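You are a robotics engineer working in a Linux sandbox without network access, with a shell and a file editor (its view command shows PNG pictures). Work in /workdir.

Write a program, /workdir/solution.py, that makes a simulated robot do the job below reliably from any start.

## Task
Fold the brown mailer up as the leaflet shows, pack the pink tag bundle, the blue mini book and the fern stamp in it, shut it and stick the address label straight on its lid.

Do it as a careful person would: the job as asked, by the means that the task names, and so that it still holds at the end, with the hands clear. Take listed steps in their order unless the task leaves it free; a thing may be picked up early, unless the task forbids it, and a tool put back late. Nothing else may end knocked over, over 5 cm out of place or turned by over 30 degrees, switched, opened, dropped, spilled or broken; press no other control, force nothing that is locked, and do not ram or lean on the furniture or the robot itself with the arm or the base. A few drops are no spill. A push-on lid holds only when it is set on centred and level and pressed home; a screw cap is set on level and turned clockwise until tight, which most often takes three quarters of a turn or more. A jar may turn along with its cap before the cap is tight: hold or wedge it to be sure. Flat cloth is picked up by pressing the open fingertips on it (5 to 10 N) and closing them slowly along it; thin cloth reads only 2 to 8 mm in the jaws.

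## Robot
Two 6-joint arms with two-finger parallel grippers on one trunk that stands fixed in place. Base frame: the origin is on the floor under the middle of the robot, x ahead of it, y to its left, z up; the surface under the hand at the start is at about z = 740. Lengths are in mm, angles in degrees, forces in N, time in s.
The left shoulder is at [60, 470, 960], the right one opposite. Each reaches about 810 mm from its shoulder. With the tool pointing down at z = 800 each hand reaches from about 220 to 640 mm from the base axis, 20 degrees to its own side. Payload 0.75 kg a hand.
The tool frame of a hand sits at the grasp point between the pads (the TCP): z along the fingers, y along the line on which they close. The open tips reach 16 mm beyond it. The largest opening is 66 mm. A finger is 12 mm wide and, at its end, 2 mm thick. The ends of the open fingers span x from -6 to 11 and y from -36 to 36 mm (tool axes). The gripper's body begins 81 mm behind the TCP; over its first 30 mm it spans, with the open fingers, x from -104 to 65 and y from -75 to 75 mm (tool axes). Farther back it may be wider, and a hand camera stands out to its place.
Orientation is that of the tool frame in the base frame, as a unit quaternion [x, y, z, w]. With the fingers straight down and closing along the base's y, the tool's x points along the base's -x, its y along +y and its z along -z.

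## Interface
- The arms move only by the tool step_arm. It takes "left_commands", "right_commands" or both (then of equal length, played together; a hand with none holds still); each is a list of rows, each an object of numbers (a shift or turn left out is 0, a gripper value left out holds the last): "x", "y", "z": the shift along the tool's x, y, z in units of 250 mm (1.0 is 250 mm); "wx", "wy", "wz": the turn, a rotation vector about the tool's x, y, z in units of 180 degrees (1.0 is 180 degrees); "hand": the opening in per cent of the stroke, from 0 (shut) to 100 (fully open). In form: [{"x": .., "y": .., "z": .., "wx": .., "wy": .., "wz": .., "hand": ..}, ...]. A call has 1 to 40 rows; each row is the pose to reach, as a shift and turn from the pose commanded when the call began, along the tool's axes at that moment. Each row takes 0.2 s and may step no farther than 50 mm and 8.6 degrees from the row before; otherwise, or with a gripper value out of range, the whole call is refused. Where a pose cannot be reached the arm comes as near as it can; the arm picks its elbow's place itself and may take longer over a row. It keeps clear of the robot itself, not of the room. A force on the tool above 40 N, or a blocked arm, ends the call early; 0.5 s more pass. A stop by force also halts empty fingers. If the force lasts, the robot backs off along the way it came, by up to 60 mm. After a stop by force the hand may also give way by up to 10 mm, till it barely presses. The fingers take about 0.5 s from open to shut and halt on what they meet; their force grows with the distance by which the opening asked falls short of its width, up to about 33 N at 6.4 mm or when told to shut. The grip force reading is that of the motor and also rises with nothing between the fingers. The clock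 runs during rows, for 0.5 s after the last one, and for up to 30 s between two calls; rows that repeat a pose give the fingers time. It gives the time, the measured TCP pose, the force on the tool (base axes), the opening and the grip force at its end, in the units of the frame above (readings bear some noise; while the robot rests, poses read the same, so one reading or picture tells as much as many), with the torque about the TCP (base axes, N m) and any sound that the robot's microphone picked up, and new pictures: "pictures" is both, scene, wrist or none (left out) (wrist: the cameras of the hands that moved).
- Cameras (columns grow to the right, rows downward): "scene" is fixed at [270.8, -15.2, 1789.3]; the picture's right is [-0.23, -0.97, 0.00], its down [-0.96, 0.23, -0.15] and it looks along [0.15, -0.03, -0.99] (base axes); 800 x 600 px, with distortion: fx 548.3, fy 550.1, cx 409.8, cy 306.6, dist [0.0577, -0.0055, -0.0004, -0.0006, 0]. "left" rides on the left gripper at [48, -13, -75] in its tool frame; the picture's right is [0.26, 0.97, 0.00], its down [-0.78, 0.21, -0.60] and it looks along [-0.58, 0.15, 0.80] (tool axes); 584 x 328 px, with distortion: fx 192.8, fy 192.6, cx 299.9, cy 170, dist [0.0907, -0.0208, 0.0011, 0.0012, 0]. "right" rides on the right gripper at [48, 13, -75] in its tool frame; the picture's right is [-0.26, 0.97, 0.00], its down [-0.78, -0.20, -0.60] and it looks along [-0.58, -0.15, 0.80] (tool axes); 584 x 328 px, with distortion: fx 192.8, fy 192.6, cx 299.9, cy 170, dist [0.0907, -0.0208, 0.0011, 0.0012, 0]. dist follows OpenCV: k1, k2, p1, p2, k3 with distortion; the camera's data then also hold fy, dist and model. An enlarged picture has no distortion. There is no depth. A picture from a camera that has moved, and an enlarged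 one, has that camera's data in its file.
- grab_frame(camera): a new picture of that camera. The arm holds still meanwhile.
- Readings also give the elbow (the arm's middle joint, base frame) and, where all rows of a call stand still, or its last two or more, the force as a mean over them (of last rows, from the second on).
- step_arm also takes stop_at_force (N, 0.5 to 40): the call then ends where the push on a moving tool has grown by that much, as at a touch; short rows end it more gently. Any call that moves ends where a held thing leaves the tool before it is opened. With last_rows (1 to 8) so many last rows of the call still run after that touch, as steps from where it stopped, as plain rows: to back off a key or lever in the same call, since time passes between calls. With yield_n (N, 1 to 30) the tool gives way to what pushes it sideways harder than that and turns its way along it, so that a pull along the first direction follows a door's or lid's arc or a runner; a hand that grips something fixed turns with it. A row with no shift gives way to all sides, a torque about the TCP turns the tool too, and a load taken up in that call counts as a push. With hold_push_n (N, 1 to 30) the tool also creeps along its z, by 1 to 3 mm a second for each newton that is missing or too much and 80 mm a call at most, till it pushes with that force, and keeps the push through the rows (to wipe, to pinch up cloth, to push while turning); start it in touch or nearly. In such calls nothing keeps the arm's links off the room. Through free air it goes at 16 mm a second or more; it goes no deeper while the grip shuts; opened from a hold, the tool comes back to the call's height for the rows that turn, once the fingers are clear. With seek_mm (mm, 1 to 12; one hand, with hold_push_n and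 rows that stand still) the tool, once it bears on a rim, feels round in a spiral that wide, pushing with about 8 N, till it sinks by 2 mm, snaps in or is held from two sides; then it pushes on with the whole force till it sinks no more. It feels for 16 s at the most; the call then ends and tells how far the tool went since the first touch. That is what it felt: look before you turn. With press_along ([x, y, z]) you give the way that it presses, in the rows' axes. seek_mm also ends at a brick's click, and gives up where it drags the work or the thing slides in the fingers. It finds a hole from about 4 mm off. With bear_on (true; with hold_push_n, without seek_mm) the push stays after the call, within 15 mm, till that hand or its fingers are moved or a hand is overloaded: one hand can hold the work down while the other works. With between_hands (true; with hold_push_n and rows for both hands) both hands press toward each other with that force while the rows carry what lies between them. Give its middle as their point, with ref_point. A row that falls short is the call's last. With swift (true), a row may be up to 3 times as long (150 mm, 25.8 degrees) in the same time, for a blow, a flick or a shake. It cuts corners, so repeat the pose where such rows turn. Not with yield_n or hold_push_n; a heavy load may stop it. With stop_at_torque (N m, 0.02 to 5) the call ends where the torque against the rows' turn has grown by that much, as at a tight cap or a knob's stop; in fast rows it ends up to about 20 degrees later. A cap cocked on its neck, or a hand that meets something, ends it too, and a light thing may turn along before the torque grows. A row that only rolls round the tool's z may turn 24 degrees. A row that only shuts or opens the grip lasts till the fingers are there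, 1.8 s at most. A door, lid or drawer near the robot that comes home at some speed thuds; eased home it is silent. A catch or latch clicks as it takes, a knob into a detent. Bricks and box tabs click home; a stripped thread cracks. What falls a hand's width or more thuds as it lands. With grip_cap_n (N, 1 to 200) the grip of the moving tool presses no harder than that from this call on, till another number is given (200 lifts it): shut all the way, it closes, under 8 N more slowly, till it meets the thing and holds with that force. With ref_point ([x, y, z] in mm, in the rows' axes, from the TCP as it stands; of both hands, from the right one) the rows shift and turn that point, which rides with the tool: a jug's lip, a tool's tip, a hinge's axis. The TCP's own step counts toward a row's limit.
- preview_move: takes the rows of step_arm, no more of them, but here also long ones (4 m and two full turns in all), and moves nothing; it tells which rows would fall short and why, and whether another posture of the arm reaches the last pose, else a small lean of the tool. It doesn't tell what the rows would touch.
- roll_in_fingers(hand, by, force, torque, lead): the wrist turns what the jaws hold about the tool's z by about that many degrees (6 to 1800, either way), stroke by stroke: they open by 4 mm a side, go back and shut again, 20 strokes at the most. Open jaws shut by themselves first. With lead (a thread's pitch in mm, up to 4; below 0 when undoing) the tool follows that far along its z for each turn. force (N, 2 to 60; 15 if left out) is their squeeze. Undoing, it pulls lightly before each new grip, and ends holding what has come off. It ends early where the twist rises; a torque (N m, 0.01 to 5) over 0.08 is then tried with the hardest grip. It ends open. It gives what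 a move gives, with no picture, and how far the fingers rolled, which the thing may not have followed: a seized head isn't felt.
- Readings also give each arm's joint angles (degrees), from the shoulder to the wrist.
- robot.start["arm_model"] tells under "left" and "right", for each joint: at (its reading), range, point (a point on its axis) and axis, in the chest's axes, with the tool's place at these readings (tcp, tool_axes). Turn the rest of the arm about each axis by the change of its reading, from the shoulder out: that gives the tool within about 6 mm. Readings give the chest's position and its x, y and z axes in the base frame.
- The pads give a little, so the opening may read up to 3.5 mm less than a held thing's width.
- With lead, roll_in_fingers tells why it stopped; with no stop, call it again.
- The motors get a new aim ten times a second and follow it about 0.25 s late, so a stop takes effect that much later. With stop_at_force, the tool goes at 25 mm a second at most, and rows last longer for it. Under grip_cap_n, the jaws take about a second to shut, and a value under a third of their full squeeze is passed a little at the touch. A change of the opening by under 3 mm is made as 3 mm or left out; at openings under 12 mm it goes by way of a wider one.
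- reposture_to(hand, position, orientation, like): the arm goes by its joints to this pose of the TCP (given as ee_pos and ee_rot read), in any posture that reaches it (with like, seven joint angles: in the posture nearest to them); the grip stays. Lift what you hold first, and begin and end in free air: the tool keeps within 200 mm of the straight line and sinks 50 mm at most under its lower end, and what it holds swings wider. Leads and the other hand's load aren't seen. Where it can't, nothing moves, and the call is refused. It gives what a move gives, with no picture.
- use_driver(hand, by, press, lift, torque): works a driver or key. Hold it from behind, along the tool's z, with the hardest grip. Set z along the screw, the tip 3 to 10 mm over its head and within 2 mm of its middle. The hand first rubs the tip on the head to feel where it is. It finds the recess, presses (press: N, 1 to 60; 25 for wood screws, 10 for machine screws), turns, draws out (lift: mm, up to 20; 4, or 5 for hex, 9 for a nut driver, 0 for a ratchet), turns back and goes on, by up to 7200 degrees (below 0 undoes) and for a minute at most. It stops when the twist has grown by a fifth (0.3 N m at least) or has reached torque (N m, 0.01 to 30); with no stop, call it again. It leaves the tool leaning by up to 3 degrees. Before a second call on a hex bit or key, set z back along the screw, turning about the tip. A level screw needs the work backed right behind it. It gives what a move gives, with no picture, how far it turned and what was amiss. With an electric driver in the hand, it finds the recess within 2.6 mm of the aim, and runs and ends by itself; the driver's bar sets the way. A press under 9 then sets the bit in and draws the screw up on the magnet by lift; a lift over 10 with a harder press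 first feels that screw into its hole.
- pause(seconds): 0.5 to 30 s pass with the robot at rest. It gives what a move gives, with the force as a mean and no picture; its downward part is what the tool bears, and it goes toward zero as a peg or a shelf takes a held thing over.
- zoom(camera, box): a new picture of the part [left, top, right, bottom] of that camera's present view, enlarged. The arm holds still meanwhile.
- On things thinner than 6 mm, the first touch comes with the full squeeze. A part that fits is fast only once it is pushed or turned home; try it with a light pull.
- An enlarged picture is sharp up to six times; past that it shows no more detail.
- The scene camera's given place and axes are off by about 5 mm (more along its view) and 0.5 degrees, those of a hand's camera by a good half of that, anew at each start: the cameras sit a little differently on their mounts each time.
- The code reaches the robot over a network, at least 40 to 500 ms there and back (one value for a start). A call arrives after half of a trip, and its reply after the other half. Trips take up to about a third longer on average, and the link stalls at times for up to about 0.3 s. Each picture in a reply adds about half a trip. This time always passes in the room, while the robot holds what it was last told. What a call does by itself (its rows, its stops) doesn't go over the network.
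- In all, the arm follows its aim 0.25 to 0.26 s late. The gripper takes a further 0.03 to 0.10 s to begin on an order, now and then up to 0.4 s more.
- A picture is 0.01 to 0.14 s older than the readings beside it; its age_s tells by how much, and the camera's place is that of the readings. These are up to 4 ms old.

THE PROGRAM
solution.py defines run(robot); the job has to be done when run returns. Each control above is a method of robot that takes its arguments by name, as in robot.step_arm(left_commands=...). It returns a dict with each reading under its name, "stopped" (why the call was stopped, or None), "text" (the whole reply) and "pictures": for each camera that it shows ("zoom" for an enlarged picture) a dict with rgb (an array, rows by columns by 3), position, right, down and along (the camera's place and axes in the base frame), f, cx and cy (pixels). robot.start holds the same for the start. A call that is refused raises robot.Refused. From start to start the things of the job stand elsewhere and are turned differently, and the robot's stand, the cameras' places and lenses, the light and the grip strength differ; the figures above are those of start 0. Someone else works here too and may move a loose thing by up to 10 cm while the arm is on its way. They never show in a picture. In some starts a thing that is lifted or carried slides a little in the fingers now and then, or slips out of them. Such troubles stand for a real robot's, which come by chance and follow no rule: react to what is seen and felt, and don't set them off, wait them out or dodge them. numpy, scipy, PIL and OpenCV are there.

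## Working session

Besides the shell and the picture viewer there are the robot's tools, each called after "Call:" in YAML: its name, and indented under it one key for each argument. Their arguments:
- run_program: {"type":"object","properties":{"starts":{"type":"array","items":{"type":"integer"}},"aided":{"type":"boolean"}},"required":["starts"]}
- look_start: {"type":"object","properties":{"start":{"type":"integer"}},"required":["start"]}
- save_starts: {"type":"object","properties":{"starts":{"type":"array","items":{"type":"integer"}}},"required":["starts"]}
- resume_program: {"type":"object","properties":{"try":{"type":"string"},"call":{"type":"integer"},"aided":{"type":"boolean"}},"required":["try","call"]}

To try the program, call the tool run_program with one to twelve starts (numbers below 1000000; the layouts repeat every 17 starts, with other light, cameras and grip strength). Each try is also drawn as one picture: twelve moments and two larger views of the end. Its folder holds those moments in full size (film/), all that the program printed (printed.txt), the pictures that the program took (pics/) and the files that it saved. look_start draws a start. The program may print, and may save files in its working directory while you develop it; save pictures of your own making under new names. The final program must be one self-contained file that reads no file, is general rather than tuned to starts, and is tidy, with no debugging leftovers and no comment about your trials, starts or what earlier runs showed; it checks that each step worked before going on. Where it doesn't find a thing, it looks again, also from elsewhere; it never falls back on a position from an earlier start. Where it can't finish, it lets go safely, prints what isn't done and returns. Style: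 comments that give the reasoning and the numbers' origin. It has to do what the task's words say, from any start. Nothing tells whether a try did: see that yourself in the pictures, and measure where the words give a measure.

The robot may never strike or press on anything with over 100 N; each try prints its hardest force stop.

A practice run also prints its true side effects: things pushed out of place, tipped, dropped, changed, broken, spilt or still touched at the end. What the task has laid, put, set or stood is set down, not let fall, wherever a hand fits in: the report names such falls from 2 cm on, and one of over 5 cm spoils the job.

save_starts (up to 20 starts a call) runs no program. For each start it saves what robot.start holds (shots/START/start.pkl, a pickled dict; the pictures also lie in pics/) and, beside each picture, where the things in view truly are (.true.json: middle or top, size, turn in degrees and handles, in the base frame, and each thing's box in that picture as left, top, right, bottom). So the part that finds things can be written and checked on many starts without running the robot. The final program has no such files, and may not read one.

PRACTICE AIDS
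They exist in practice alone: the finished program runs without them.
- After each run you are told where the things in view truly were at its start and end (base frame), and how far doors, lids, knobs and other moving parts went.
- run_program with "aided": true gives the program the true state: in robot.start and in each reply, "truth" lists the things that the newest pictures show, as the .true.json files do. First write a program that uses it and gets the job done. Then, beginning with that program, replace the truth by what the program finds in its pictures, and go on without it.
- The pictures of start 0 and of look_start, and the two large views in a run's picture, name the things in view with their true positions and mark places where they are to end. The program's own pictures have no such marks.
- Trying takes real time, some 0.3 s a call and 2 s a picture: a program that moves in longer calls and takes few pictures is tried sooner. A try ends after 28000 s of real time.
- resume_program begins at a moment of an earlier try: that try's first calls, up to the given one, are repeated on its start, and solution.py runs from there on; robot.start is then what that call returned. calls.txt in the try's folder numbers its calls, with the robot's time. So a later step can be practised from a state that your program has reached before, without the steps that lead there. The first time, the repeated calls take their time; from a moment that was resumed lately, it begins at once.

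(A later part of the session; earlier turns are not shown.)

```bash
cd /workdir; cat lib1.py; cat e16.py; cat e17.py; cat mk.sh; cat dev.py
```

```text
NONE=np.zeros(3)
def jaw(point,R,opening=100):
    return point+R[:,1]*np.sign(R[2,1])*opening*0.33
def natural(arm,p,tilt=62):
    d=p-arm.points[1]; return pointing(np.degrees(np.arctan2(d[1],d[0])),tilt)
class Bench:
    def __init__(s,bot,M,OFF): s.bot,s.M,s.OFF=bot,M,OFF; bot.M=M
    def at(s,arm,u,v,w): return s.M.at(u,arm.sign*v,w)
    def along(s,arm,u,v,w): return s.M.R@vec(u,arm.sign*v,w)
    def aim(s,arm,heading,tilt,roll=0): return s.M.R@pointing(arm.sign*heading,tilt,arm.sign*roll)
    def side(s,arm): return s.at(arm,-10,250,190)
    def enter(s,arm,R,opening,later=()):
        s.bot.swing(arm,s.side(arm),R,later); s.bot.move({arm:[(s.side(arm),R,opening)]})
    def leave(s,arm,*via):
        s.bot.move({arm:[(arm.pose()[0],None,None,NONE)]+[(p,) for p in via]+[(s.side(arm),)]})
    def look(s,tag='look'):
        T=state(s.bot,tag,s.M.folds)
        if T: s.M=Mailer(T.x+s.OFF[0],T.y+s.OFF[1],T.yaw+s.OFF[2],T.folds)
    def rep(s,tag,arm=None,cam='scene'): rep(s.bot,tag,s.M,arm,cam)
    def press(s,spots,force):
        bot=s.bot
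        for arm,(p,R) in spots.items(): s.enter(arm,R,0,[(p,R)])
        low={arm:p+6*abs(R[2,0])*Z for arm,(p,R) in spots.items()}
        bot.move({arm:[(p+100*Z,),(p+8*Z,)] for arm,p in low.items()}); bot.settle(*spots)
        bot.move({arm:[(p-Z,),(None,None,None,-force*Z)] for arm,p in low.items()},step=4)
    def hold(s,arm,u,v,R=None,force=14):
        p=s.at(arm,u,v,CARD); s.press({arm:(p,natural(arm,p) if R is None else R)},force)
    def unhold(s,arm): s.leave(arm,arm.pose()[0]+100*Z)
    def drag(s,goal):
        bot=s.bot
        for _ in range(4):
            M=s.M
            if max(abs(M.x-goal.x),abs(M.y-goal.y),3*abs(M.yaw-goal.yaw))<6: return
            pts={a:s.at(a,98,116,CARD) for a in bot.arms}
            s.press({a:(p,natural(a,p)) for a,p in pts.items()},4)
            loc={a:M.local(a.pose()[0]) for a in bot.arms}; h={a:a.pose(a.aim)[0][2]-TABLE for a in bot.arms}
            mid=lambda t:Mailer(M.x+t*(goal.x-M.x),M.y+t*(goal.y-M.y),M.yaw+t*(goal.yaw-M.yaw))
            tgt={a:goal.at(*loc[a][:2],h[a]) for a in bot.arms}
            f={a:2.0*unit(tgt[a]-M.at(*loc[a][:2],h[a]))-4*Z for a in bot.arms}
            bot.move({a:[(mid(t).at(*loc[a][:2],h[a]),None,None,f[a]) for t in (.02,.25,.5,.75,1)]+[()] for a in bot.arms},step=6)
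            for k in range(4):
                err={a:(tgt[a]-a.pose()[0])*vec(1,1,0) for a in bot.arms}; print('  drag err',*err.values())
                if max(map(np.linalg.norm,err.values()))<3: break
                bot.move({a:[(a.pose(a.aim)[0]+err[a],),()] for a in bot.arms},step=4)
            bot.move({a:[(a.pose()[0],None,None,NONE),(a.pose()[0]+100*Z,),(s.side(a),)] for a in bot.arms})
            s.M=goal.copy(M.folds); s.look()
    def hook(s,arm,edge,d,rad,orient,top,spot,hold_orient,push=4.5,then=None):
        bot=s.bot; other=bot.arms[arm.sign>0]; err=lambda a=arm:a.pose()[0]-a.pose(a.aim)[0]; d0=d
        for attempt in range(6):
            R=s.aim(arm,*orient); d=s.along(arm,*d0,0); e=s.at(arm,*edge,0)-5*d; J=lambda p:jaw(p,R)
            s.hold(other,*spot,hold_orient and s.aim(other,*hold_orient),force=7); h=other.pose(other.aim)[0]
            s.enter(arm,R,100,[(J(e),R)])
            bot.move({arm:[(J(e+90*Z),),(J(e+8*Z),)]}); bot.settle(arm)
            bot.move({arm:[(J(e),None,None,-5*Z),()]},step=3); e0=err()
            bot.move({other:[(None,None,None,-3*d-7*Z),(h-6*d,),(None,None,None,-(2+push)*d-9*Z),(),(None,None,None,-push*d-14*Z),()],arm:[(),(),(None,None,None,push*d-5*Z)]},step=1.5); e1=err()
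            c=e+rad*d; out=lambda a:-d*cosd(a)+Z*sind(a)
            bot.move({arm:[(None,None,None,push*d+f*Z) for f in (-3,-2,-2,-2,-1,-1,0,1)]+[(J(c+.5*Z+(rad-.8)*out(a)),None,None,-push*out(a)) for a in range(3,top+1,3)]+[()],
                      other:[()]*8+[(None,None,None,-push*cosd(a)*d-14*Z) for a in range(3,top+1,3)]})
            ok=-err()@out(top)<12
            print('  hook',e0@s.M.R,e1@s.M.R,err()@s.M.R,err(other)@s.M.R); s.rep('hooked')
            if ok and then: return then(R)
            bot.move({arm:[(arm.pose()[0],None,None,NONE),(J(e-10*d+(rad*sind(top)+5)*Z),),(J(e-10*d+100*Z),)],other:[(other.pose()[0],None,None,-10*Z)]},step=12)
            s.leave(arm); s.unhold(other); s.look()
            if ok: return
        raise Failed('hook')
    def front(s,arm,other):
        bot=s.bot
        s.hook(arm,(-134,28),(1,0),72.5,(0,83,-90),48,(38,22),(-90,55,-90))
        s.hold(other,40,60,s.aim(other,-90,55,-90))
        R=s.aim(arm,0,80,-90); d=s.along(arm,1,0,0)
        def P(a,r,off=0): return s.at(arm,-61.5-r*cosd(a)-off*sind(a),45,1.5+r*sind(a)-off*cosd(a))
        def Fo(a,r): return (1.5*(0.45*a+7)/r)*s.along(arm,sind(a),0,cosd(a))
        up=-R[:,2]
        bot.move({arm:[(jaw(P(19,80)+70*Z,R),R),(jaw(P(19,80)-12*up,R),)]})
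        bot.move({arm:[(jaw(P(19,72)-12*up,R),None,None,d)]+[(jaw(P(a,72)-(12+(a-18)/8)*up,R),None,None,Fo(a,72)+d*max(0,1-a/90)) for a in range(24,85,6)]},step=6); s.rep('84',arm)
        bot.move({arm:[(jaw(P(a,55,2.5),R),None,None,Fo(a,55)) for a in list(range(95,141,9))+[144]]},step=10); s.rep('144',arm)
        bot.settle(arm); bot.link.pause(seconds=12); s.rep('dwell',arm)
        bot.move({arm:[(jaw(P(a,55,2.5),R),None,None,NONE) for a in range(135,69,-13)]},step=10)
        s.leave(arm,jaw(P(70,55,2.5),R)+70*Z); s.unhold(other); s.M.folds['front']=86; s.look('front up')
    def back(s,arm,other,lid=-30,top=159):
        bot=s.bot; n='wing '+'RL'[arm.sign>0]
        s.hook(arm,(200,145.2),(0,-1),63.5,(-90,68,-90),30,(200,20),None)
        s.hold(other,-15,45,s.aim(other,-90,66))
        def grip(wall,lid,wing,opening=0,r=38):
            Rs,ts=s.M.copy({'back':wall,'lid':lid,n:wing}).frames(); i=NAMES.index(n)
            R=Rs[i]@pointing(-90*arm.sign,0,-90*arm.sign)
            return Rs[i]@vec(200,arm.sign*(81.7+r),1.5+0.33*opening-1.5*(opening>0))+ts[i],R,opening
        R=s.aim(arm,-90,42,-90); s.enter(arm,R,100,[grip(0,0,40),grip(70,0,0),grip(top,lid,0)]); J=lambda u,v,w:jaw(s.at(arm,u,v,w),R)
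        bot.move({arm:[(J(200,160,70),),(J(200,155,8),)]}); bot.settle(arm)
        bot.move({arm:[(J(200,150,3.5),),(J(200,120,3.5),)]},step=5); s.rep('under',arm)
        bot.move({arm:[grip(0,0,38,100),grip(8,4,36,100),grip(16,8,30,100)]},step=8); s.rep('lifted',arm)
        bot.move({arm:[grip(16,8,30,o) for o in (80,60,40,25,12,0,0,0,0)]}); s.rep('gripped %.1f'%arm.width,arm)
        bot.move({arm:[grip(a,8-(a-16)/4,30-(a-16)*0.6) for a in range(20,77,8)]},step=12); s.rep('76',arm)
        s.unhold(other); s.hold(other,-30,205,s.aim(other,-90,72,-90),force=6)
        def push(a): return (1.5*(0.45*a+7)/73)*s.along(arm,-sind(a),0,cosd(a))-1.0*Z
        def G(a): k=(a-76)/(top-76); return grip(a,-7+(lid+7)*k,-6-4*k)
        bot.move({arm:[(*G(a),push(a)) for a in np.linspace(83,125,7)]},step=12); s.rep('125',arm)
        s.unhold(other); s.rep('free',arm)
        bot.move({arm:[(*G(a),push(a)) for a in np.linspace(130,top,5)]},step=12); s.rep('top',arm)
        bot.settle(arm); bot.link.pause(seconds=12); s.rep('dwell',arm); state(bot,'dwell',dict(back=top,lid=lid))
        bot.move({arm:[(*G(a),NONE) for a in np.linspace(top-10,104,5)]},step=12); s.rep('86',arm)
        p,R,_=G(104); bot.move({arm:[(p,R,100),(),()]}); s.leave(arm,p-60*R[:,2])
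        s.M.folds['back']=86; s.look('back up')
    def refront(s,arm,other,top=147):
        bot=s.bot
        s.hold(other,40,60,s.aim(other,-90,55,-90))
        R=s.aim(arm,0,80,-90)
        def P(a,r,off=0): return s.at(arm,-61.5-r*cosd(a)-off*sind(a),45,1.5+r*sind(a)-off*cosd(a))
        def Fo(a,r): return (1.5*(0.45*a+7)/r)*s.along(arm,sind(a),0,cosd(a))
        s.enter(arm,R,100,[(jaw(P(75,55,2.5),R),R)])
        bot.move({arm:[(jaw(P(75,55,2.5),R)+70*Z,),(jaw(P(75,55,2.5),R),)]})
        bot.move({arm:[(jaw(P(a,55,2.5),R),None,None,Fo(a,55)) for a in np.linspace(90,top,8)]},step=10)
        bot.settle(arm); bot.link.pause(seconds=12); s.rep('dwell',arm)
        bot.move({arm:[(jaw(P(a,55,2.5),R),None,None,NONE) for a in range(135,79,-11)]},step=10)
        s.leave(arm,jaw(P(80,55,2.5),R)+70*Z); s.unhold(other); s.M.folds['front']=86; s.look('front up')
    def ear_pose(s,arm,wall,a,lean,t,opening=0,h=42,r=43):
        n=wall+' ear '+'RL'[arm.sign>0]; e=1 if wall=='back' else -1; i=NAMES.index(n); sg=arm.sign
        Rs,ts=s.M.copy({n:a,wall:lean}).frames()
        z=vec(-e*sind(t),-sg*cosd(t),0); x=vec(-e*cosd(t),sg*sind(t),0)
        return Rs[i]@vec(e*(61.5+h),sg*(89.7+r),1.5)+ts[i],Rs[i]@np.column_stack([x,np.cross(z,x),z]),opening
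    def ear(s,arm,wall,dwell=12):
        bot=s.bot; n=wall+' ear '+'RL'[arm.sign>0]; t,top,h=(53,144,45) if wall=='back' else (80,147,42); w0=s.M.folds[wall]
        a0=s.M.folds[n]+8; P=lambda a,o=0,w=None:s.ear_pose(arm,wall,a,w or w0+(85-w0)*np.clip((a-a0)/40,0,1),t,o,h)
        p,R,_=P(a0); s.enter(arm,R,55,[P(a) for a in (a0,100,top)])
        bot.move({arm:[(p-60*R[:,2]+60*Z,),(p-60*R[:,2],),(p-30*R[:,2],),(p,)]}); bot.settle(arm); s.rep('straddle',arm,arm.side)
        bot.move({arm:[P(a0,o) for o in (30,15,0,0,0)]}); s.rep('grip %.1f'%arm.width,arm,arm.side)
        bot.move({arm:[P(a) for a in np.linspace(a0+10,top,int((top-a0)/10))]},step=12); bot.settle(arm); s.rep(n,arm,arm.side)
        bot.link.pause(seconds=dwell); state(bot,'dwell',{**s.M.folds,n:top})
        bot.move({arm:[P(a) for a in np.linspace(top-10,90,6)]+[P(90,0,90)]},step=12); bot.settle(arm); bot.link.pause(seconds=5); s.rep('stood',arm,arm.side)
        p,R,_=P(90,0,90); bot.move({arm:[(p,R,40),(),()]}); s.leave(arm,p-60*R[:,2],p-60*R[:,2]+60*Z); s.M.folds[n]=88; s.M.folds[wall]=87; s.look(n)
    def back_ear(s,arm,top=125):
        bot=s.bot; n='back ear '+'RL'[arm.sign>0]; a0=s.M.folds[n]
        def P(a,off=4,back=0):
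            hd,t,h=[np.interp(a,[0,60,90,140],v) for v in ([-105,-85,-80,-76],[38,38,37,35],[32,32,31,25])]
            R=s.aim(arm,hd,t); return s.M.copy({n:a}).point(n,61.5+h,arm.sign*(89.7+48),-off)-back*R[:,2],R
        def F(a): return 0.57*(0.45*a+7)/48*unit(P(a+1)[0]-P(a)[0])
        p,R=P(a0,16); s.enter(arm,R,0,[P(a) for a in (a0,60,top)])
        bot.move({arm:[(P(a0,16,70)[0]+40*Z,),P(a0,16,40),(p,)]}); bot.settle(arm); s.rep('behind',arm,arm.side)
        for part in ((0,30,45,60),(75,90,105,top)):
            bot.move({arm:[(*P(a),None,F(a)) for a in part]},step=8); s.rep('%d'%part[-1],arm,arm.side)
        bot.move({arm:[(*P(a),None,NONE) for a in np.linspace(top,50,6)]+[P(50,8,40)]},step=12)
        s.leave(arm); s.M.folds[n]=60; s.look(n)
    def strip(s,arm,other):
        bot=s.bot; k='RL'[arm.sign>0]; spot=(-10,62); ho=(90,96,0)
        ho=(-90,84,180)
        def sweep(_):
            R=s.aim(arm,-90,62,90); J=lambda v,w:(jaw(s.at(arm,10,v,w),R),R); d=s.along(arm,0,-1,0)
            path=[(205,62),(180,85),(145,103),(115,108),(95,108)]
            bot.move({arm:[(*J(*p),None,f*d) for p,f in zip(path,(2,1,.6,.6,.6))],other:[(None,None,None,d*-.5-14*Z)]},step=8); s.rep('2a',arm,other.side)
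            bot.link.pause(seconds=3)
            bot.move({arm:[(*J(*p),None,NONE) for p in path[-2:0:-1]]+[J(215,70),J(250,70)]},step=12); s.look('curled')
        s.hook(arm,(10,243.4),(0,-1),73,(-90,68,90),48,spot,ho,then=sweep)
        def U(v,w,tilt=55,o=100):
            R=s.aim(arm,-90,tilt,90); return s.at(arm,-15,v,w)-R[:,1]*np.sign(R[2,1])*o*.33,R,o
        def D(v,w,tilt,o):
            R=s.aim(arm,-90,tilt,90)@turn(-Y*max(0,tilt-66)*.4); return s.at(arm,-15,v,w)+R[:,1]*np.sign(R[:,1]@s.along(arm,0,-1,0))*o*.33,R,o
        bot.move({arm:[U(250,70),U(225,60),U(200,62)]})
        bot.move({arm:[U(160,80),U(130,95)]},step=8)
        for p in [(100,103),(70,102),(45,92)]: bot.move({arm:[U(*p)]},step=8); s.rep('2b %s'%(p,),arm,other.side)
        for p in [(96,48,66,100),(96,42,78,80),(96,42,84,45),(96,42,89,20),(96,42,89,0)]: bot.move({arm:[D(*p),()]},step=6); s.rep('2c %s %.1f'%(p,arm.width),arm,other.side)
        bot.link.pause(seconds=2); state(bot,'pinched',s.M.folds)
        p,R,_=D(96,42,89,20); bot.move({arm:[(p,R,50),(),()]}); s.leave(arm,p+80*Z); s.unhold(other)
        s.M.folds.update({'outer '+k:90,'top '+k:90,'inner '+k:90}); s.look('strip')
def run(link):
    bot,S=begin(link); L,Rr=bot.left,bot.right
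    try:
        b=Bench(bot,S['M'],S['OFF']); 
        b.back(L,Rr); save(bot,'back',M=b.M,OFF=b.OFF)
        b.hold(Rr,-10,115,b.aim(Rr,-90,86,180),force=10)
        b.back_ear(L); b.ear(L,'back'); b.ear(L,'front')
        b.unhold(Rr)
        b.look(); save(bot,'ears',M=b.M,OFF=b.OFF)
        b.strip(L,Rr); save(bot,'stripL',M=b.M,OFF=b.OFF)
    except Exception as e: print('FAILED',traceback.format_exc()[-500:])
    end()
def run(link):
    bot,S=begin(link); L,Rr=bot.left,bot.right
    try:
        b=Bench(bot,S['M'],S['OFF'])
        b.strip(L,Rr); save(bot,'stripL',M=b.M,OFF=b.OFF)
    except Exception as e: print('FAILED',traceback.format_exc()[-500:])
    end()
# sh mk.sh exp.py [run checkpoint]
cat src/*.py dev.py lib1.py $1 > solution.py
if [ -n "$2" ]; then f=$(ls runs/$2*/ck_$3.pkl | tail -1); echo "STATE='$(base64 -w0 $f)'" >> solution.py; echo $f; grep -h "CHECKPOINT $3 " $(dirname $f)/printed.txt; fi
python3 -m py_compile solution.py


# ---- dev helpers
import pickle
np.set_printoptions(precision=1, suppress=True, linewidth=220)
LOG=[]
class Spy:
    def __init__(s,r): s.r=r; s.start=r.start; s.Refused=r.Refused; s.n=0
    def __getattr__(s,name):
        f=getattr(s.r,name)
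        def g(**k):
            r=f(**k); s.n+=1
            for l in r['text'].split('\n'):
                if name in('step_arm','reposture_to') and not l.startswith(('t:','left_','right_','chest','left joints','right joints','taken')): print('NOTE',s.n,l[:250])
            return r
        return g
def thing(r,name):
    for t in r.get('truth',[]):
        if t['name']==name: return t
def true_folds(r):
    out={}
    for t in r.get('truth',[]):
        if 'now' in t:
            w=t['name'].split()[2:]; s={'left':' L','right':' R'}.get(w[0],''); w=' '.join(w[1:] if s else w)
            out[{'front wall':'front','back wall':'back','tuck flap':'flap','lid wing':'wing','outer wall':'outer','wall top':'top','inner wall':'inner'}.get(w,w)+s]=t['now']
    return out
def true_mailer(r):
    m=thing(r,'brown mailer'); return Mailer(m['centre'][0],m['centre'][1],wrap(m['yaw']+90),true_folds(r))
def report(bot,tag,M,arm=None,pic=True):
    r=bot.link.grab_frame(camera='scene') if pic else bot.reply
    m=thing(r,'brown mailer'); s=''
    for a in ([arm] if arm else []):
        s+=' tip %s aim %s F %s'%(M.local(a.pose()[0]),M.local(a.pose(a.aim)[0]),a.force@M.R)
    print(bot.link.n,tag,s,{k:round(v) for k,v in sorted(true_folds(r).items()) if abs(v)>1},m and (m['centre'],m['yaw']+90,m['tilt']))
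def offs11(bot):
    bot.left.offsets=vec(1.405,.948,-1.082,-3.385,.161,-1.043); bot.right.offsets=vec(-.257,.206,.111,.123,-.035,2.455)
def end(): print("\n"*4000)

import base64,os
import io,traceback
STATE=None
class Pk(pickle.Pickler):
    def persistent_id(s,o): return o.__name__ if isinstance(o,type) and o.__module__==Arm.__module__ else None
class Unpk(pickle.Unpickler):
    def persistent_load(s,n): return globals()[n]
def save(bot,name,**more):
    d={'arms':[a.__dict__ for a in bot.arms],'bot':{k:v for k,v in bot.__dict__.items() if k not in('link','left','right','arms','reply')},'n':bot.link.n,'more':more}
    with open('ck_%s.pkl'%name,'wb') as f: Pk(f).dump(d)
    print('CHECKPOINT',name,'call',bot.link.n)
def begin(link):
    if STATE is None: return Robot(Spy(link)),{}
    d=Unpk(io.BytesIO(base64.b64decode(STATE))).load(); bot=object.__new__(Robot); bot.link=Spy(link); bot.link.n=d['n']; bot.arms=[]
    for a in d['arms']: arm=object.__new__(Arm); arm.__dict__.update(a); bot.arms.append(arm)
    bot.left,bot.right=bot.arms; bot.__dict__.update(d['bot']); bot.reply=link.start
    if 'MOCK' in globals(): MOCK.adopt(bot,d['more'])
    return bot,d['more']
SEEN={}
def rep(bot,tag,M,arm=None,cam='scene'):
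    r=bot.link.grab_frame(camera=cam); m=thing(r,'brown mailer'); f=true_folds(r); SEEN.update(f); s=''
    if arm: s=' tip %s err %s F %s'%(M.local(arm.pose()[0]).round(),(arm.pose()[0]-arm.pose(arm.aim)[0])@M.R,(arm.force@M.R).round())
    print(bot.link.n,tag,s,' '.join('%s=%.0f'%(k.replace(' ',''),v) for k,v in sorted(f.items()) if abs(v)>1.5),m and '@%.0f,%.0f,%.0f y%.0f t%s'%(*m['centre'],m['yaw']+90,m['tilt']))
    return m
def peek(bot,arm,p,half=36):
    px=shoot(bot,arm).view(None).pixel(p); x,y=int(np.clip(px[0],half*1.5,583-half*1.5)),int(np.clip(px[1],half,327-half))
    return bot.link.zoom(camera=arm.side,box=[x-int(half*1.5),y-half,x+int(half*1.5),y+half])
def part_name(t):
    w=t['name'].split()[2:]; s={'left':' L','right':' R'}.get(w[0],''); w=' '.join(w[1:] if s else w)
    return {'front wall':'front','back wall':'back','tuck flap':'flap','lid wing':'wing','outer wall':'outer','wall top':'top','inner wall':'inner'}.get(w,w)+s
def centre_of(n):
    o=np.array(PANELS[n][3],float); return (o.min(0)+o.max(0))/2
def all_truth(bot,cams=('scene','left','right'),guess=None):
    T={}
    for c in cams: T.update({t['name']:t for t in bot.link.grab_frame(camera=c).get('truth',[])})
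    m=T.get('brown mailer')
    if m is None or 'MOCK' in globals(): return None,T,set()
    parts={part_name(t):t for t in T.values() if 'now' in t}
    M=Mailer(m['centre'][0],m['centre'][1],wrap(m['yaw']+90),{**(guess or {}),**{n:t['now'] for n,t in parts.items()}})
    free=set()
    for n in parts:
        p=PANELS[n][0]
        while p!='bottom': free.add(p); p=PANELS[p][0]
    free=sorted(free-set(parts))
    if free:
        from scipy.optimize import least_squares
        f=lambda x:np.concatenate([M.copy(dict(zip(free,x))).point(n,*centre_of(n))-vec(*t['centre']) for n,t in parts.items()])
        M.folds.update(zip(free,least_squares(f,[M.folds[n] for n in free]).x))
    return M,T,set(parts)|set(free)
def state(bot,tag,guess=None,cams=('scene','left','right')):
    M,T,known=all_truth(bot,cams,guess)
    if M: print(bot.link.n,tag,' '.join('%s=%.0f'%(n.replace(' ',''),M.folds[n]) for n in NAMES if n in known and abs(M.folds[n])>1.5),'@%.0f,%.0f y%.0f'%(M.x,M.y,M.yaw),'?',[n for n in NAMES[1:] if n not in known and M.folds[n]])
    return M
```

```bash
cd /workdir; cat src/c_view.py src/e_fit.py src/f_survey.py; cat mock.py; cat k.py; cat t5.py; cat g.py; cat p.sh
```

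```text
# ---------------------------------------------------------------- pictures
class View:
    """A picture with its camera."""

    def __init__(self, picture):
        self.rgb = picture['rgb']
        self.eye = np.array(picture['position'], float)
        R = np.column_stack([picture['right'], picture['down'], picture['along']]).astype(float)
        self.R = Rot.from_matrix(R).as_matrix()
        self.f = vec(picture['f'], picture.get('fy', picture['f']))
        self.c = vec(picture['cx'], picture['cy'])
        dist = picture.get('dist')
        self.dist = np.zeros(5) if dist is None else np.array(dist, float)

    def moved(self, R, shift, about):
        """The same picture with its camera turned about a point and shifted."""
        other = object.__new__(View)
        other.__dict__.update(self.__dict__)
        other.R, other.eye = R @ self.R, about + R @ (self.eye - about) + shift
        return other

    def pixel(self, points):
        p = (np.asarray(points, float) - self.eye) @ self.R
        depth = np.maximum(p[..., 2], 1.0)
        # Far outside the picture the lens polynomial would fold points back into it.
        x, y = np.clip(p[..., 0] / depth, -2.2, 2.2), np.clip(p[..., 1] / depth, -2.2, 2.2)
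        k1, k2, p1, p2, k3 = self.dist
        r2 = np.minimum(x * x + y * y, 3.2)
        g = 1 + r2 * (k1 + r2 * (k2 + r2 * k3))
        return self.c + self.f * np.stack([x * g + 2 * p1 * x * y + p2 * (r2 + 2 * x * x),
                                           y * g + 2 * p2 * x * y + p1 * (r2 + 2 * y * y)], -1)

    def rays(self, pixels):
        ideal = ((np.asarray(pixels, float) - self.c) / self.f).reshape(-1, 1, 2)
        xy = cv2.undistortPoints(ideal, np.eye(3), self.dist).reshape(-1, 2)
        return np.column_stack([xy, np.ones(len(xy))]) @ self.R.T

    def on_level(self, pixels, z):
        rays = self.rays(pixels)
        return self.eye + rays * ((z - self.eye[2]) / rays[:, 2])[:, None]

    def inside(self, pixels, margin=2):
        h, w = self.rgb.shape[:2]
        return ((pixels[..., 0] > margin) & (pixels[..., 0] < w - 1 - margin)
                & (pixels[..., 1] > margin) & (pixels[..., 1] < h - 1 - margin))

    def sample(self, pixels, image=None):
        """Colours at a table (rows, columns, 2) of pixels; black outside the picture."""
        return cv2.remap(self.rgb if image is None else image, pixels.astype(np.float32), None,
                         cv2.INTER_LINEAR)

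    def plan(self, xs, ys, z):
        """The picture laid on the level z: one row for each of xs, one column for each of ys."""
        grid = np.stack([*np.meshgrid(xs, ys, indexing='ij'), np.full((len(xs), len(ys)), z)], -1)
        return self.sample(self.pixel(grid))


def tints(rgb):
    """Log brightness, log red over green and log green over blue: shade changes only the first."""
    log = np.log(rgb.astype(np.float32) + 6)
    return np.stack([log.mean(-1), log[..., 0] - log[..., 1], log[..., 1] - log[..., 2]], -1)


# ---------------------------------------------------------------- fitting the model to pictures
def refine(residuals, x, sigma, scale, rounds=4):
    """Robust least squares from x, with a prior of width sigma about zero; also gives its spread."""
    for _ in range(rounds):
        r = residuals(x)
        J = np.array([(residuals(x + 0.01 * e) - r) / 0.01 for e in np.eye(len(x))]).T
        weight = 1 / (scale ** 2 + r ** 2)
        H = J.T @ (weight[:, None] * J) + np.diag(1 / sigma ** 2)
        x = x - np.linalg.solve(H, J.T @ (weight * r) + x / sigma ** 2)
    return x, np.sqrt(np.diag(np.linalg.inv(H)))


def is_card(tint):
    return (tint[..., 0] > 3.6) & (tint[..., 1] > 0) & (tint[..., 2] > 0.1)


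def is_mat(tint):
    return (tint[..., 0] > 3.3) & (tint[..., 1] < -0.1)


class Shot:
    """A picture as taken, which yields its true view once the camera's errors are known."""

    def __init__(self, picture, arm=None):
        self.given, self.arm = View(picture), arm
        self.tint = cv2.GaussianBlur(tints(self.given.rgb), (0, 0), 0.7)
        if arm:
            self.q = arm.q
            self.tcp, self.R = arm.chain(arm.q)[2:]

    def view(self, scene_error):
        if not self.arm:
            return self.given.moved(turn(scene_error[:3]), scene_error[3:], self.given.eye)
        p, R = self.arm.chain(self.q + self.arm.offsets)[2:]
        mount = self.arm.mount
        return self.given.moved(R @ turn(mount[:3]) @ self.R.T, p + R @ mount[3:] - self.tcp, self.tcp)


def rim_points(frames, eye, rims):
    """These rim points on the face that the eye sees, with the outward normal and the tangent."""
    R = frames[0][RIM_PANEL[rims]]
    p = np.einsum('nij,nj->ni', R, RIM_POINT[rims]) + frames[1][RIM_PANEL[rims]]
    face = R[:, :, 2]
    p = p + face * np.sign(np.sum((eye - p) * face, 1))[:, None] * CARD / 2
    normal = np.einsum('nij,nj->ni', R, RIM_NORMAL[rims])
    return p, normal, np.cross(face, normal)


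def rim_pixels(view, frames, rims):
    """Those of the rim points that lie in the picture, their pixels and their outward normals there."""
    p, normal, tangent = rim_points(frames, view.eye, rims)
    pixels = view.pixel(p)
    along = view.pixel(p + tangent) - pixels
    across = np.column_stack([-along[:, 1], along[:, 0]]) / (np.linalg.norm(along, axis=1)[:, None] + 1e-9)
    across *= np.sign(np.sum((view.pixel(p + normal) - pixels) * across, 1))[:, None]
    seen = view.inside(pixels, 4) & ((p - view.eye) @ view.R[:, 2] > 30)
    return rims[seen], pixels[seen], across[seen]


def edges_on_mat(shot, view, frames, reach):
    """Where card gives way to the green mat within reach pixels of each cut edge of the model."""
    rims, pixels, across = rim_pixels(view, frames, np.flatnonzero(RIM_CUT))
    if not len(rims):
        return rims, pixels, across
    s = np.arange(-reach - 2, reach + 2.1, 0.5)
    line = view.sample(pixels[:, None] + s[None, :, None] * across[:, None], shot.tint)
    s = s[4:-4]
    level = line[..., 1] + 0.5 * line[..., 0]
    score = (level[:, 2:-6] - level[:, 6:-2]) * is_card(line[:, :-8]) * is_mat(line[:, 8:])
    score = score * np.exp(-0.25 * (s / reach) ** 2)
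    near = np.abs(s - s[score.argmax(1), None]) < 1.6
    slope = np.maximum(0, -np.gradient(level, axis=1))[:, 4:-4] ** 2 * near + 1e-12
    pixels = pixels + ((slope * s).sum(1) / slope.sum(1))[:, None] * across
    found = score.max(1) > 0.15
    return rims[found], pixels[found], across[found]


def misfit(view, frames, edges):
    """Pixels by which the model misses each edge that was found."""
    rims, pixels, across = edges
    return np.sum((view.pixel(rim_points(frames, view.eye, rims)[0]) - pixels) * across, 1)


def trace_blank(shot, view, mailer):
    """The flat blank's edges in one picture, whose camera may be some degrees off."""
    frames = mailer.frames()
    about = shot.tcp if shot.arm else mailer.at(0, 0, 0)

    def shifted(x):
        return view.moved(turn(x[:3]), x[3:], about)
    x = np.zeros(6)
    for reach in (30, 22, 16, 10, 6, 4, 3, 2, 2) if shot.arm else (10, 6, 4, 3, 2, 2):
        edges = edges_on_mat(shot, shifted(x), frames, reach)
        if len(edges[0]) < 40:
            return None
        x, _ = refine(lambda x: misfit(shifted(x), frames, edges), x, vec(3, 3, 3, 8, 8, 8), max(0.6, reach / 2))
    good = np.abs(misfit(shifted(x), frames, edges)) < 1
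    return [part[good] for part in edges] if good.mean() > 0.7 else None


def find_blank(shot):
    """Rough place of the flat blank: where its outline has card inside and the mat outside."""
    cell = 3.0
    xs, ys = np.arange(-150, 900, cell), np.arange(-600, 600, cell)
    tint = tints(shot.given.plan(xs, ys, TABLE + CARD))
    mat, card = is_mat(tint).astype(np.float32), is_card(tint).astype(np.float32)
    span = np.arange(-120, 121) * cell
    offsets = np.stack(np.meshgrid(span, span, indexing='ij'), -1)
    best = (0, None)
    for yaw in range(-90, 91, 3):
        blank = (FLAT[flat_cell(*np.moveaxis(offsets @ turn(Z * yaw)[:2, :2], -1, 0))] >= 0).astype(np.float32)
        outside = cv2.dilate(blank, np.ones((9, 9))) - blank
        inside = blank - cv2.erode(blank, np.ones((9, 9)))
        score = (cv2.matchTemplate(mat, outside - blank, cv2.TM_CCORR)
                 + 0.3 * cv2.matchTemplate(card, inside, cv2.TM_CCORR)) / outside.sum()
        row, col = np.unravel_index(score.argmax(), score.shape)
        if score[row, col] > best[0]:
            best = (score[row, col], Mailer(xs[row + 120], ys[col + 120], yaw))
    return best[1] if best[0] > 0.4 else None


def calibrate(traced, mailer, arms):
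    """Fit the blank's place, the joints' offsets and all cameras' errors to the traced edges.

    The priors are the task's figures: joints some degrees off, cameras half a degree and 5 mm.
    """
    def apply(x):
        for arm, part in zip(arms, (x[9:21], x[21:33])):
            arm.offsets, arm.mount = part[:6], part[6:]
        return Mailer(mailer.x + x[0], mailer.y + x[1], mailer.yaw + x[2]), x[3:9]

    def residuals(x):
        blank, scene_error = apply(x)
        frames = blank.frames()
        return np.concatenate([misfit(shot.view(scene_error), frames, edges) for shot, edges in traced])
    sigma = np.r_[20, 20, 5, [0.5] * 3, [5] * 3, np.tile(np.r_[[2.5] * 6, [0.3] * 3, [3] * 3], 2)]
    x = np.zeros(33)
    for scale in (20, 6, 2):
        x, _ = refine(residuals, x, sigma, scale, 3)
    return (*apply(x), np.median(np.abs(residuals(x))))


# ---------------------------------------------------------------- first look
def park(bot, *arms):
    """Hands out to the sides, clear of the table and of the scene camera's view."""
    for arm in arms:
        bot.swing(arm, vec(250, arm.sign * 520, 1080), pointing(0, 90))


def shoot(bot, arm=None):
    camera = arm.side if arm else 'scene'
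    return Shot(bot.link.grab_frame(camera=camera)['pictures'][camera], arm)


def survey(bot):
    """Find the flat blank, and use it as a target to measure the errors of arms and cameras."""
    park(bot, *bot.arms)
    shot = shoot(bot)
    mailer = find_blank(shot)
    edges = mailer and trace_blank(shot, shot.given, mailer)
    if not edges:
        raise Failed('the flat mailer is not in sight')
    traced = [(shot, edges)]
    for arm in bot.arms:
        s = arm.sign
        # Postures like those of the work: from the side, the front and the back, rolled both ways.
        for x, y, heading, tilt, roll in ((310, 200, -60, 88, 0), (310, 170, -90, 60, 80), (270, 40, -10, 70, 80),
                                          (270, 60, 0, 75, 0), (320, -30, -60, 75, -70), (340, 130, -90, 55, -90),
                                          (440, 130, -130, 70, -60), (430, 120, -140, 75, 10), (370, 120, -90, 70, 0)):
            bot.swing(arm, vec(x, s * y, 880), pointing(s * heading, tilt, s * roll))
            bot.note(bot.link.pause(seconds=0.5))
            shot = shoot(bot, arm)
            edges = trace_blank(shot, shot.view(None), mailer)
            if edges:
                traced.append((shot, edges))
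        park(bot, arm)
    mailer, bot.scene_error, spread = calibrate(traced, mailer, bot.arms)
    print([len(t[1][0]) for t in traced],spread)
    return mailer
"""kinematic stand-in: python3 mock.py start  (runs solution.py; checks row limits, reach; renders a crude picture)"""
import sys,pickle,json,copy,numpy as np,cv2
G={'__name__':'__main__'}; exec(compile(open('solution.py').read(),'solution.py','exec'),G); globals().update({k:v for k,v in G.items() if k[0]!='_'})
class Refused(Exception): pass
G['STIFFNESS']*=1e6
def hand_pts(w):
    P=[]
    for z in (-81,-111): P+=[(x,y,z) for x in(-22,22) for y in(-75,-37,0,37,75)]+[(x,y,z) for x in(-104,-60,65) for y in(-28,28)]
    P+=[(x,y,-200) for x in(-35,35) for y in(-35,35)]
    for sg in(1,-1): P+=[(x,sg*(w/2+y),z) for x,y,z in((-17,25,-46),(36,25,-46),(-10,14,-15),(22,14,-15))]
    return np.array(P,float)
WARN={}
def warn(k,v,n):
    if k not in WARN or n>WARN[k]+3: print('MOCK call',n,k,v)
    WARN[k]=n
class Mock:
    Refused=Refused
    def __init__(s,k):
        s.start=pickle.load(open(f'shots/{k}/start.pkl','rb')); T=json.load(open(f'shots/{k}/pics/000_scene.true.json'))
        if isinstance(T,dict): T=[v for v in T.values() if isinstance(v,list)][0]
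        s.start['truth']=s.truth=T; s.M=true_mailer(s.start); s.t=0; s.n=0; s.n0=0
        s.arms={h:Arm(h,s.start) for h in('left','right')}; s.mount={}
        for h,a in s.arms.items():
            a.w=66; p=s.start['pictures'][h]; tcp,R=a.tool
            s.mount[h]=(R.T@(p['position']-tcp),R.T@np.column_stack([p['right'],p['down'],p['along']])); a.aim=a.q
    def adopt(s,bot,more):
        for a in bot.arms:
            b=s.arms[a.side]; b.q=a.q.copy(); b.told=a.told; b.aim=b.solve(a.told[0]+a.told[1]@TIP,a.told[1],a.q)
        s.n0=bot.link.n
        if 'M' in more: s.M=more['M']
    def pic(s,c):
        p=dict(s.start['pictures'][c])
        if c!='scene':
            a=s.arms[c]; tcp,R=a.chain(a.q)[2:]; p['position']=tcp+R@s.mount[c][0]; p['right'],p['down'],p['along']=(R@s.mount[c][1]).T
        v=View(p); h,w=p['rgb'].shape[:2]; px=np.stack(np.meshgrid(np.arange(w),np.arange(h)),-1).reshape(-1,2)
        i,_=s.M.hits(v.eye,v.eye+v.rays(px)); p['rgb']=np.where(i[:,None]>=0,[170,140,100],[50,100,75]).astype(np.uint8).reshape(h,w,3); return p
    def reply(s,cams=()):
        r={'t':round(s.t,1),'stopped':None,'text':'t: 0','pictures':{c:s.pic(c) for c in cams},'truth':s.truth}; s.n+=1
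        for h,a in s.arms.items():
            p,R=a.chain(a.q)[2:]
            r.update({h+'_ee_pos':p,h+'_ee_rot':Rot.from_matrix(R).as_quat(),h+'_joint angles':np.insert(a.q,2,0),h+'_gripper_width':a.w,h+'_contact_force':[0,0,0],h+'_grasp_force':0,h+'_mean force':[0,0,0]})
        return r
    def land(s,a,p,R,like):
        q=a.solve(p+R@TIP,R,like)
        if q is None or a.margin(q)<-3: raise Refused('unreachable %s %s'%(a.side,p))
        if np.abs(q-a.aim).max()>25 and like is a.aim: print('MOCK: joint jump',a.side,(q-a.aim).round())
        P=p+hand_pts(a.w)@R.T; n=s.n+s.n0+1
        if abs(q[4])<14: warn(a.side+' singular',q.round(),n)
        if a.margin(q)<4: warn(a.side+' limit',q.round(),n)
        m=(P[:,0]<190)&(P[:,2]<840)
        if m.any(): warn(a.side+' platform',P[m][0].round(),n)
        if P[:-16,2].min()<762: warn(a.side+' low',P[P[:,2].argmin()].round(),n)
        a.P=P
        for o in s.arms.values():
            if o is not a and hasattr(o,'P') and np.linalg.norm(P[:,None]-o.P,axis=2).min()<30: warn('hands near',np.linalg.norm(P[:,None]-o.P,axis=2).min().round(),n)
        d=q-a.aim; a.way=np.where(abs(d)>1e-3,np.sign(d),a.way); a.aim=q; a.told=(p,R); sag,band=a.lag(q); a.q=np.clip(a.q,q+sag-band,q+sag+band)
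    def step_arm(s,pictures=None,**k):
        for h,a in s.arms.items():
            rows=k.get(h+'_commands')
            if not rows: continue
            assert 1<=len(rows)<=40; p0,R0=a.told
            for r in rows:
                p=p0+R0@vec(r['x'],r['y'],r['z'])*250; R=R0@turn(vec(r['wx'],r['wy'],r['wz'])*180)
                if np.linalg.norm(p-a.told[0])>50 or np.linalg.norm(turn_of(R@a.told[1].T))>8.6: raise Refused('row too long %s %s'%(p-a.told[0],turn_of(R@a.told[1].T)))
                s.land(a,p,R,a.aim); a.w=r['hand']*.66
            n=len(rows)
        s.t+=0.2*n+0.7
        return s.reply([h for h in s.arms if k.get(h+'_commands')]*(pictures in('wrist','both'))+['scene']*(pictures in('scene','both')))
    def reposture_to(s,hand,position,orientation,like):
        s.land(s.arms[hand],vec(*position),Rot.from_quat(orientation).as_matrix(),np.array(like)[JOINTS]); s.t+=2.5; return s.reply()
    def pause(s,seconds): s.t+=seconds; return s.reply()
    def preview_move(s,**k): return {'text':'ok'}
    def grab_frame(s,camera): s.n+=1; return {'text':'','pictures':{camera:s.pic(camera)},'truth':s.truth}
    def zoom(s,camera,box): s.n+=1; return {'text':'','pictures':{'zoom':s.pic(camera)},'truth':s.truth}
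if __name__=='__main__':
    G['end']=lambda:None
    for k in sys.argv[1:]:
        m=Mock(int(k)); G['MOCK']=m; import os; os.makedirs('/tmp/mock',exist_ok=True); os.chdir('/tmp/mock'); G['run'](m); os.chdir('/workdir'); print('start',k,'t',round(m.t),'calls',m.n)
exec(open('t5.py').read().split("if __name__")[0])
np.set_printoptions(precision=0,suppress=True,linewidth=200)
st=pickle.load(open('shots/16/start.pkl','rb')); L,Rr=Arm('left',st),Arm('right',st)
def hand_cloud(w):
    P={}
    g=lambda *r:np.stack(np.meshgrid(*[np.linspace(a,b,max(2,int((b-a)/9)+1)) for a,b in r]),-1).reshape(-1,3)
    P['rail']=g((-22,22),(-75,75),(-111,-81)); P['knob']=np.vstack([g((-104,-50),(-25,25),(-111,-81)),g((-50,0),(-12,12),(-111,-81))])
    P['cam']=g((22,65),(-35,35),(-111,-70)); P['base']=g((-35,35),(-38,38),(-230,-111))
    F=[]
    for sg in(1,-1):
        for d in range(24,98,6):
            e=min(d,62); F+=[(x,sg*(w/2+y),16-d) for x in np.linspace(-4-.21*e,8+.4*e,4) for y in(.087*d,min(23,2+.47*e))]
    P['finger']=np.array(F); return P
EDT={}
for i,n in enumerate(NAMES): EDT[n]=cv2.distanceTransform((FLAT!=i).astype(np.uint8),cv2.DIST_L2,5)/2
def clear(tip,R,opening,M,skip=(),lim=10):
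    out={}; Rs,ts=M.frames()
    for part,P in hand_cloud(opening*.66).items():
        W=tip+(P-TIP)@R.T
        for i,n in enumerate(NAMES):
            if part=='finger' and n in skip: continue
            l=(W-ts[i])@Rs[i]; d=np.hypot(EDT[n][flat_cell(l[:,0],l[:,1])],np.maximum(0,abs(l[:,2]-1.5)-1.5)).min()
            if d<lim: out[part+'>'+n]=round(d)
        d=np.hypot(np.maximum(0,W[:,0]-185),np.maximum(0,W[:,2]-833)).min()
        if d<15: out[part+'>platform']=round(d)
    return out
def follow(arm,poses):
    res=[]
    for q in arm.postures(*poses[0][:2]):
        qs=[q]
        for p in poses[1:]:
            q=arm.solve(p[0],p[1],q)
            if q is None: break
            qs.append(q)
        else:
            qs=np.array(qs); res.append('margin %.0f j5 %.0f..%.0f j4 %.0f..%.0f j6 %.0f..%.0f elbow %.0f'%(min(map(arm.margin,qs)),qs[:,4].min(),qs[:,4].max(),qs[:,3].min(),qs[:,3].max(),qs[:,5].min(),qs[:,5].max(),qs[:,2].min()))
    return res
_HC={}
def fast(tip,R,opening,fr,names,skip=()):
    """least clearance of the hand (fingers ignored for panels in skip) -> (value, what)"""
    if opening not in _HC:
        H=hand_cloud(opening*.66); _HC[opening]=(np.vstack(list(H.values()))-TIP,np.concatenate([[k]*len(v) for k,v in H.items()]))
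    P,lab=_HC[opening]; W=tip+P@R.T; best=(99,'')
    for n in names:
        i=NAMES.index(n); l=(W-fr[1][i])@fr[0][i]; d=np.hypot(EDT[n][flat_cell(l[:,0],l[:,1])],np.maximum(0,abs(l[:,2]-1.5)-1.5))
        if n in skip: d=np.where(lab=='finger',d*4,d)
        j=d.argmin(); best=min(best,(d[j],lab[j]+'>'+n))
    d=np.hypot(np.maximum(0,W[:,0]-185),np.maximum(0,W[:,2]-833))-12; best=min(best,(d.min(),'platform'))
    d=W[:,2]-743; best=min(best,(d.min(),'table'))
    return best
import glob,pickle,json,sys,time
exec(''.join(open(f).read() for f in sorted(glob.glob('src/*.py'))))
from util import grid
def layout(k):
    T=json.load(open(f'shots/{k}/pics/000_scene.true.json'))
    if isinstance(T,dict): T=[v for v in T.values() if isinstance(v,list)][0]
    for c in('left','right'):
        U=json.load(open(f'shots/{k}/pics/000_{c}.true.json'))
        if isinstance(U,dict): U=[v for v in U.values() if isinstance(v,list)][0]
        T+=U
    return {t['name']:t for t in T}
if __name__=='__main__':
  ims=[]
  for k in range(17):
    T=layout(k); im=np.full((330,480,3),255,np.uint8); P=lambda p:np.int32([[(480-q[1])/2,(780-q[0])/2] for q in p])
    m=T['brown mailer']; M=Mailer(*m['centre'][:2],m['yaw']+90)
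    for n,p in PANELS.items(): cv2.polylines(im,[P([M.at(u,v,0) for u,v in p[3]])],True,(60,100,150))
    for n,c in (('pink tag bundle',(200,0,255)),('blue mini book',(255,0,0)),('fern stamp',(0,130,0)),('address label',(0,0,0))):
        if n not in T: print(k,'no',n); continue
        t=T[n]; R=turn(Z*t['yaw']); sz=t['size']; c0=vec(*t['centre'])
        cv2.polylines(im,[P([c0+R@vec(a*sz[0]/2,b*sz[1]/2,0) for a,b in((1,1),(1,-1),(-1,-1),(-1,1))])],True,c,2)
        if n=='address label': cv2.polylines(im,[P([c0+R@vec(a*60,38+b*60,0) for a,b in((1,1),(1,-1),(-1,-1),(-1,1))])],True,c,2)
    cv2.line(im,(0,297),(480,297),(0,0,0)); cv2.putText(im,str(k),(5,20),0,.7,(0,0,0)); cv2.rectangle(im,(0,0),(479,329),(150,150,150)); ims.append(im)
  grid(ims,5,'view/g.png',0.75)
# usage: g.py run pattern cols scale [start [end [step]]]
import sys,glob
from util import *
run=sorted(glob.glob('runs/'+(sys.argv[1] if sys.argv[1]!='last' else '')+'*'))[-1]
fs=sorted(glob.glob(f'{run}/pics/{sys.argv[2]}.png'))
a=[int(x) for x in sys.argv[5:]]+[None]*3
fs=fs[a[0]:a[1]:a[2]]
print(run,len(fs))
grid(fs,int(sys.argv[3]),'view/g.png',float(sys.argv[4]))
d=$(ls -d runs/${1}* | tail -1); echo $d; grep -v '^$' $d/printed.txt | cut -c1-${2:-260}
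```

```bash
cd /workdir; sh p.sh 028 200; ls runs/028_start16 runs/028_start16/film; ls runs/028_start16/pics | wc -l
```

```text
runs/028_start16
  hook [-0.4  2.1 -1.5] [-0.6  1.  -1.3] [1.  1.3 1.1] [-0.5  3.7 -0.1]
212 hooked  wingL=31 @302,-11,742 y-2 t0
218 look front=85 frontearL=-12 frontearR=-12 @303,-11 y-2 ? []
232 under  tip [203. 101.  27.] err [ 2.8  2.9 -1.5] F [-6.  4.  3.] front=86 frontearR=-12 wingL=18 @303,-10,741 y-2 t0
234 lifted  tip [174. 102.  88.] err [ 1.6  2.6 -2.8] F [ 7. -4. -6.] back=15 front=86 frontearR=-12 lid=8 wingL=28 @303,-10,741 y-2 t0
236 gripped 1.8  tip [187. 116.  65.] err [ 2.8  1.  -1. ] F [-5.  2.  3.] back=15 front=86 frontearR=-12 lid=9 wingL=30 @303,-11,741 y-2 t0
238 76  tip [113. 123. 130.] err [ 6.5  3.8 -1.7] F [-2. -0.  2.] back=69 front=86 frontearR=-12 lid=3 wingL=-3 @303,-10,741 y-2 t0
248 125  tip [ 16. 124. 138.] err [ 7.6  4.9 11.5] F [ 2.  7. 10.] frontearR=-12 lid=6 wingL=-7 @288,-10,741 y-1 t0
250 free  tip [ 12. 120. 136.] err [ 2.9  0.7 10.2] F [1. 3. 8.] back=105 frontearL=-12 lid=2 wingL=-7 @287,-14,741 y-1 t0
252 top  tip [-47. 117.  94.] err [-3.8 -1.7 11.2] F [-3.  4. 15.] back=140 backearL=-6 front=86 frontearL=-12 wingL=-2 @287,-19,741 y-7 t0
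257 dwell  tip [-44. 117.  84.] err [-1.6 -2.5  1.2] F [-6. -0. 15.] back=148 backearL=-28 front=86 frontearL=-12 lid=-6 wingL=-4 @294,-22,741 y-8 t0
260 dwell front=86 back=148 lid=-6 frontearL=-12 backearL=-28 wingL=-4 @294,-22 y-8 ? []
262 86  tip [ 67. 125. 131.] err [16.9  5.3 -6.8] F [-3.  2. 12.] back=106 backearL=-13 frontearL=-12 lid=-17 outerL=6 wingL=3 @311,-18,753 y-9 t7
267 back up front=85 back=84 frontearL=-12 wingL=3 frontearR=-12 backearR=-13 @312,-18 y-9 ? []
CHECKPOINT back call 267
278 behind  tip [ 83. 138.  32.] err [ 0.6 -0.   0.1] F [-5.  2.  3.] backearL=-11 backearR=-13 frontearR=-12 wingL=3 @312,-18,741 y-9 t0
280 60  tip [ 28. 120.  36.] err [ 1.6  1.9 -1.6] F [ 5. -1. -5.] backearL=54 backearR=-13 frontearL=-12 frontearR=-12 @312,-18,742 y-9 t0
282 125  tip [21. 67. 32.] err [-1.3  0.1 -0.6] F [-4.  3.  3.] back=77 backearL=120 backearR=-13 frontearL=-12 frontearR=-12 @312,-18,742 y-9 t0
287 back ear L front=86 back=77 lid=-5 wingL=3 outerL=-4 topL=10 frontearR=-12 backearR=-13 @312,-18 y-9 ? ['front ear L', 'back ear L']
294 straddle  tip [ 33. 106.  56.] err [ 0.4 -0.   1.2] F [ 5. -4. -3.] backearL=61 backearR=-13 frontearL=-12 frontearR=-12 wingL=3 @312,-18,742 y-9 t0
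296 grip 1.8  tip [ 32. 106.  55.] err [-1.3  0.4  0.5] F [ 0.  0. -1.] backearL=68 backearR=-13 frontearL=-12 frontearR=-12 wingL=3 @312,-18,741 y-9 t0
301 back ear L  tip [39. 54. 50.] err [-1.2 -1.4  1.1] F [  7. -14.   0.] back=84 backearL=142 backearR=-13 front=86 frontearR=-12 lid=-10 wingL=3 @312,-18,741 y-8 t0
305 dwell front=86 back=84 lid=-10 frontearL=-12 backearL=142 wingL=3 frontearR=-12 backearR=-13 @311,-18 y-8 ? ['top L', 'wing R']
310 stood  tip [18. 89. 47.] err [-0.6 -0.6  0.3] F [-8.  5.  9.] back=90 backearL=90 backearR=-13 front=86 frontearL=-12 frontearR=-12 wingL=3 @313,-18,741 y-9 t0
315 back ear L front=86 back=85 lid=-6 backearL=81 wingL=3 outerL=-3 topL=8 frontearR=-12 backearR=-13 @313,-18 y-9 ? ['front ear L']
320 straddle  tip [-68. 133.  42.] err [-0.2  0.2 -0.7] F [-4.  5.  1.] backearL=81 backearR=-13 front=86 frontearL=-12 frontearR=-12 @313,-18,741 y-9 t0
322 grip 1.8  tip [-67. 133.  42.] err [ 0.3  0.5 -0.8] F [-3.  5.  2.] backearL=81 backearR=-13 front=85 frontearL=-4 frontearR=-12 @313,-18,742 y-9 t0
FAILED olution.py", line 877, in ear
    bot.move({arm:[P(a) for a in np.linspace(a0+10,top,int((top-a0)/10))]},step=12); bot.settle(arm); s.rep(n,arm,arm.side)
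    ~~~~~~~~^^^^^^^^^^^^^^^^^^^^^^^^^^^^^^^^^^^^^^^^^^^^^^^^^^^^^^^^^^^^^^^^^^^^^^^
  File "solution.py", line 424, in move
    rows = self.plan(paths, step)
  File "solution.py", line 417, in plan
    raise Failed('the %s hand cannot reach %s' % (arm.side, np.round(goal[arm][0])))
<run_path>.Failed: the left hand cannot reach [276.  45. 785.]
runs/028_start16:
calls.txt
ck_back.pkl
film
film.png
pics
printed.txt
solution.py

runs/028_start16/film:
00_280s.png
01_314s.png
02_353s.png
03_384s.png
04_390s.png
05_397s.png
06_417s.png
07_435s.png
08_439s.png
09_474s.png
10_507s.png
11_534s.png
76
```

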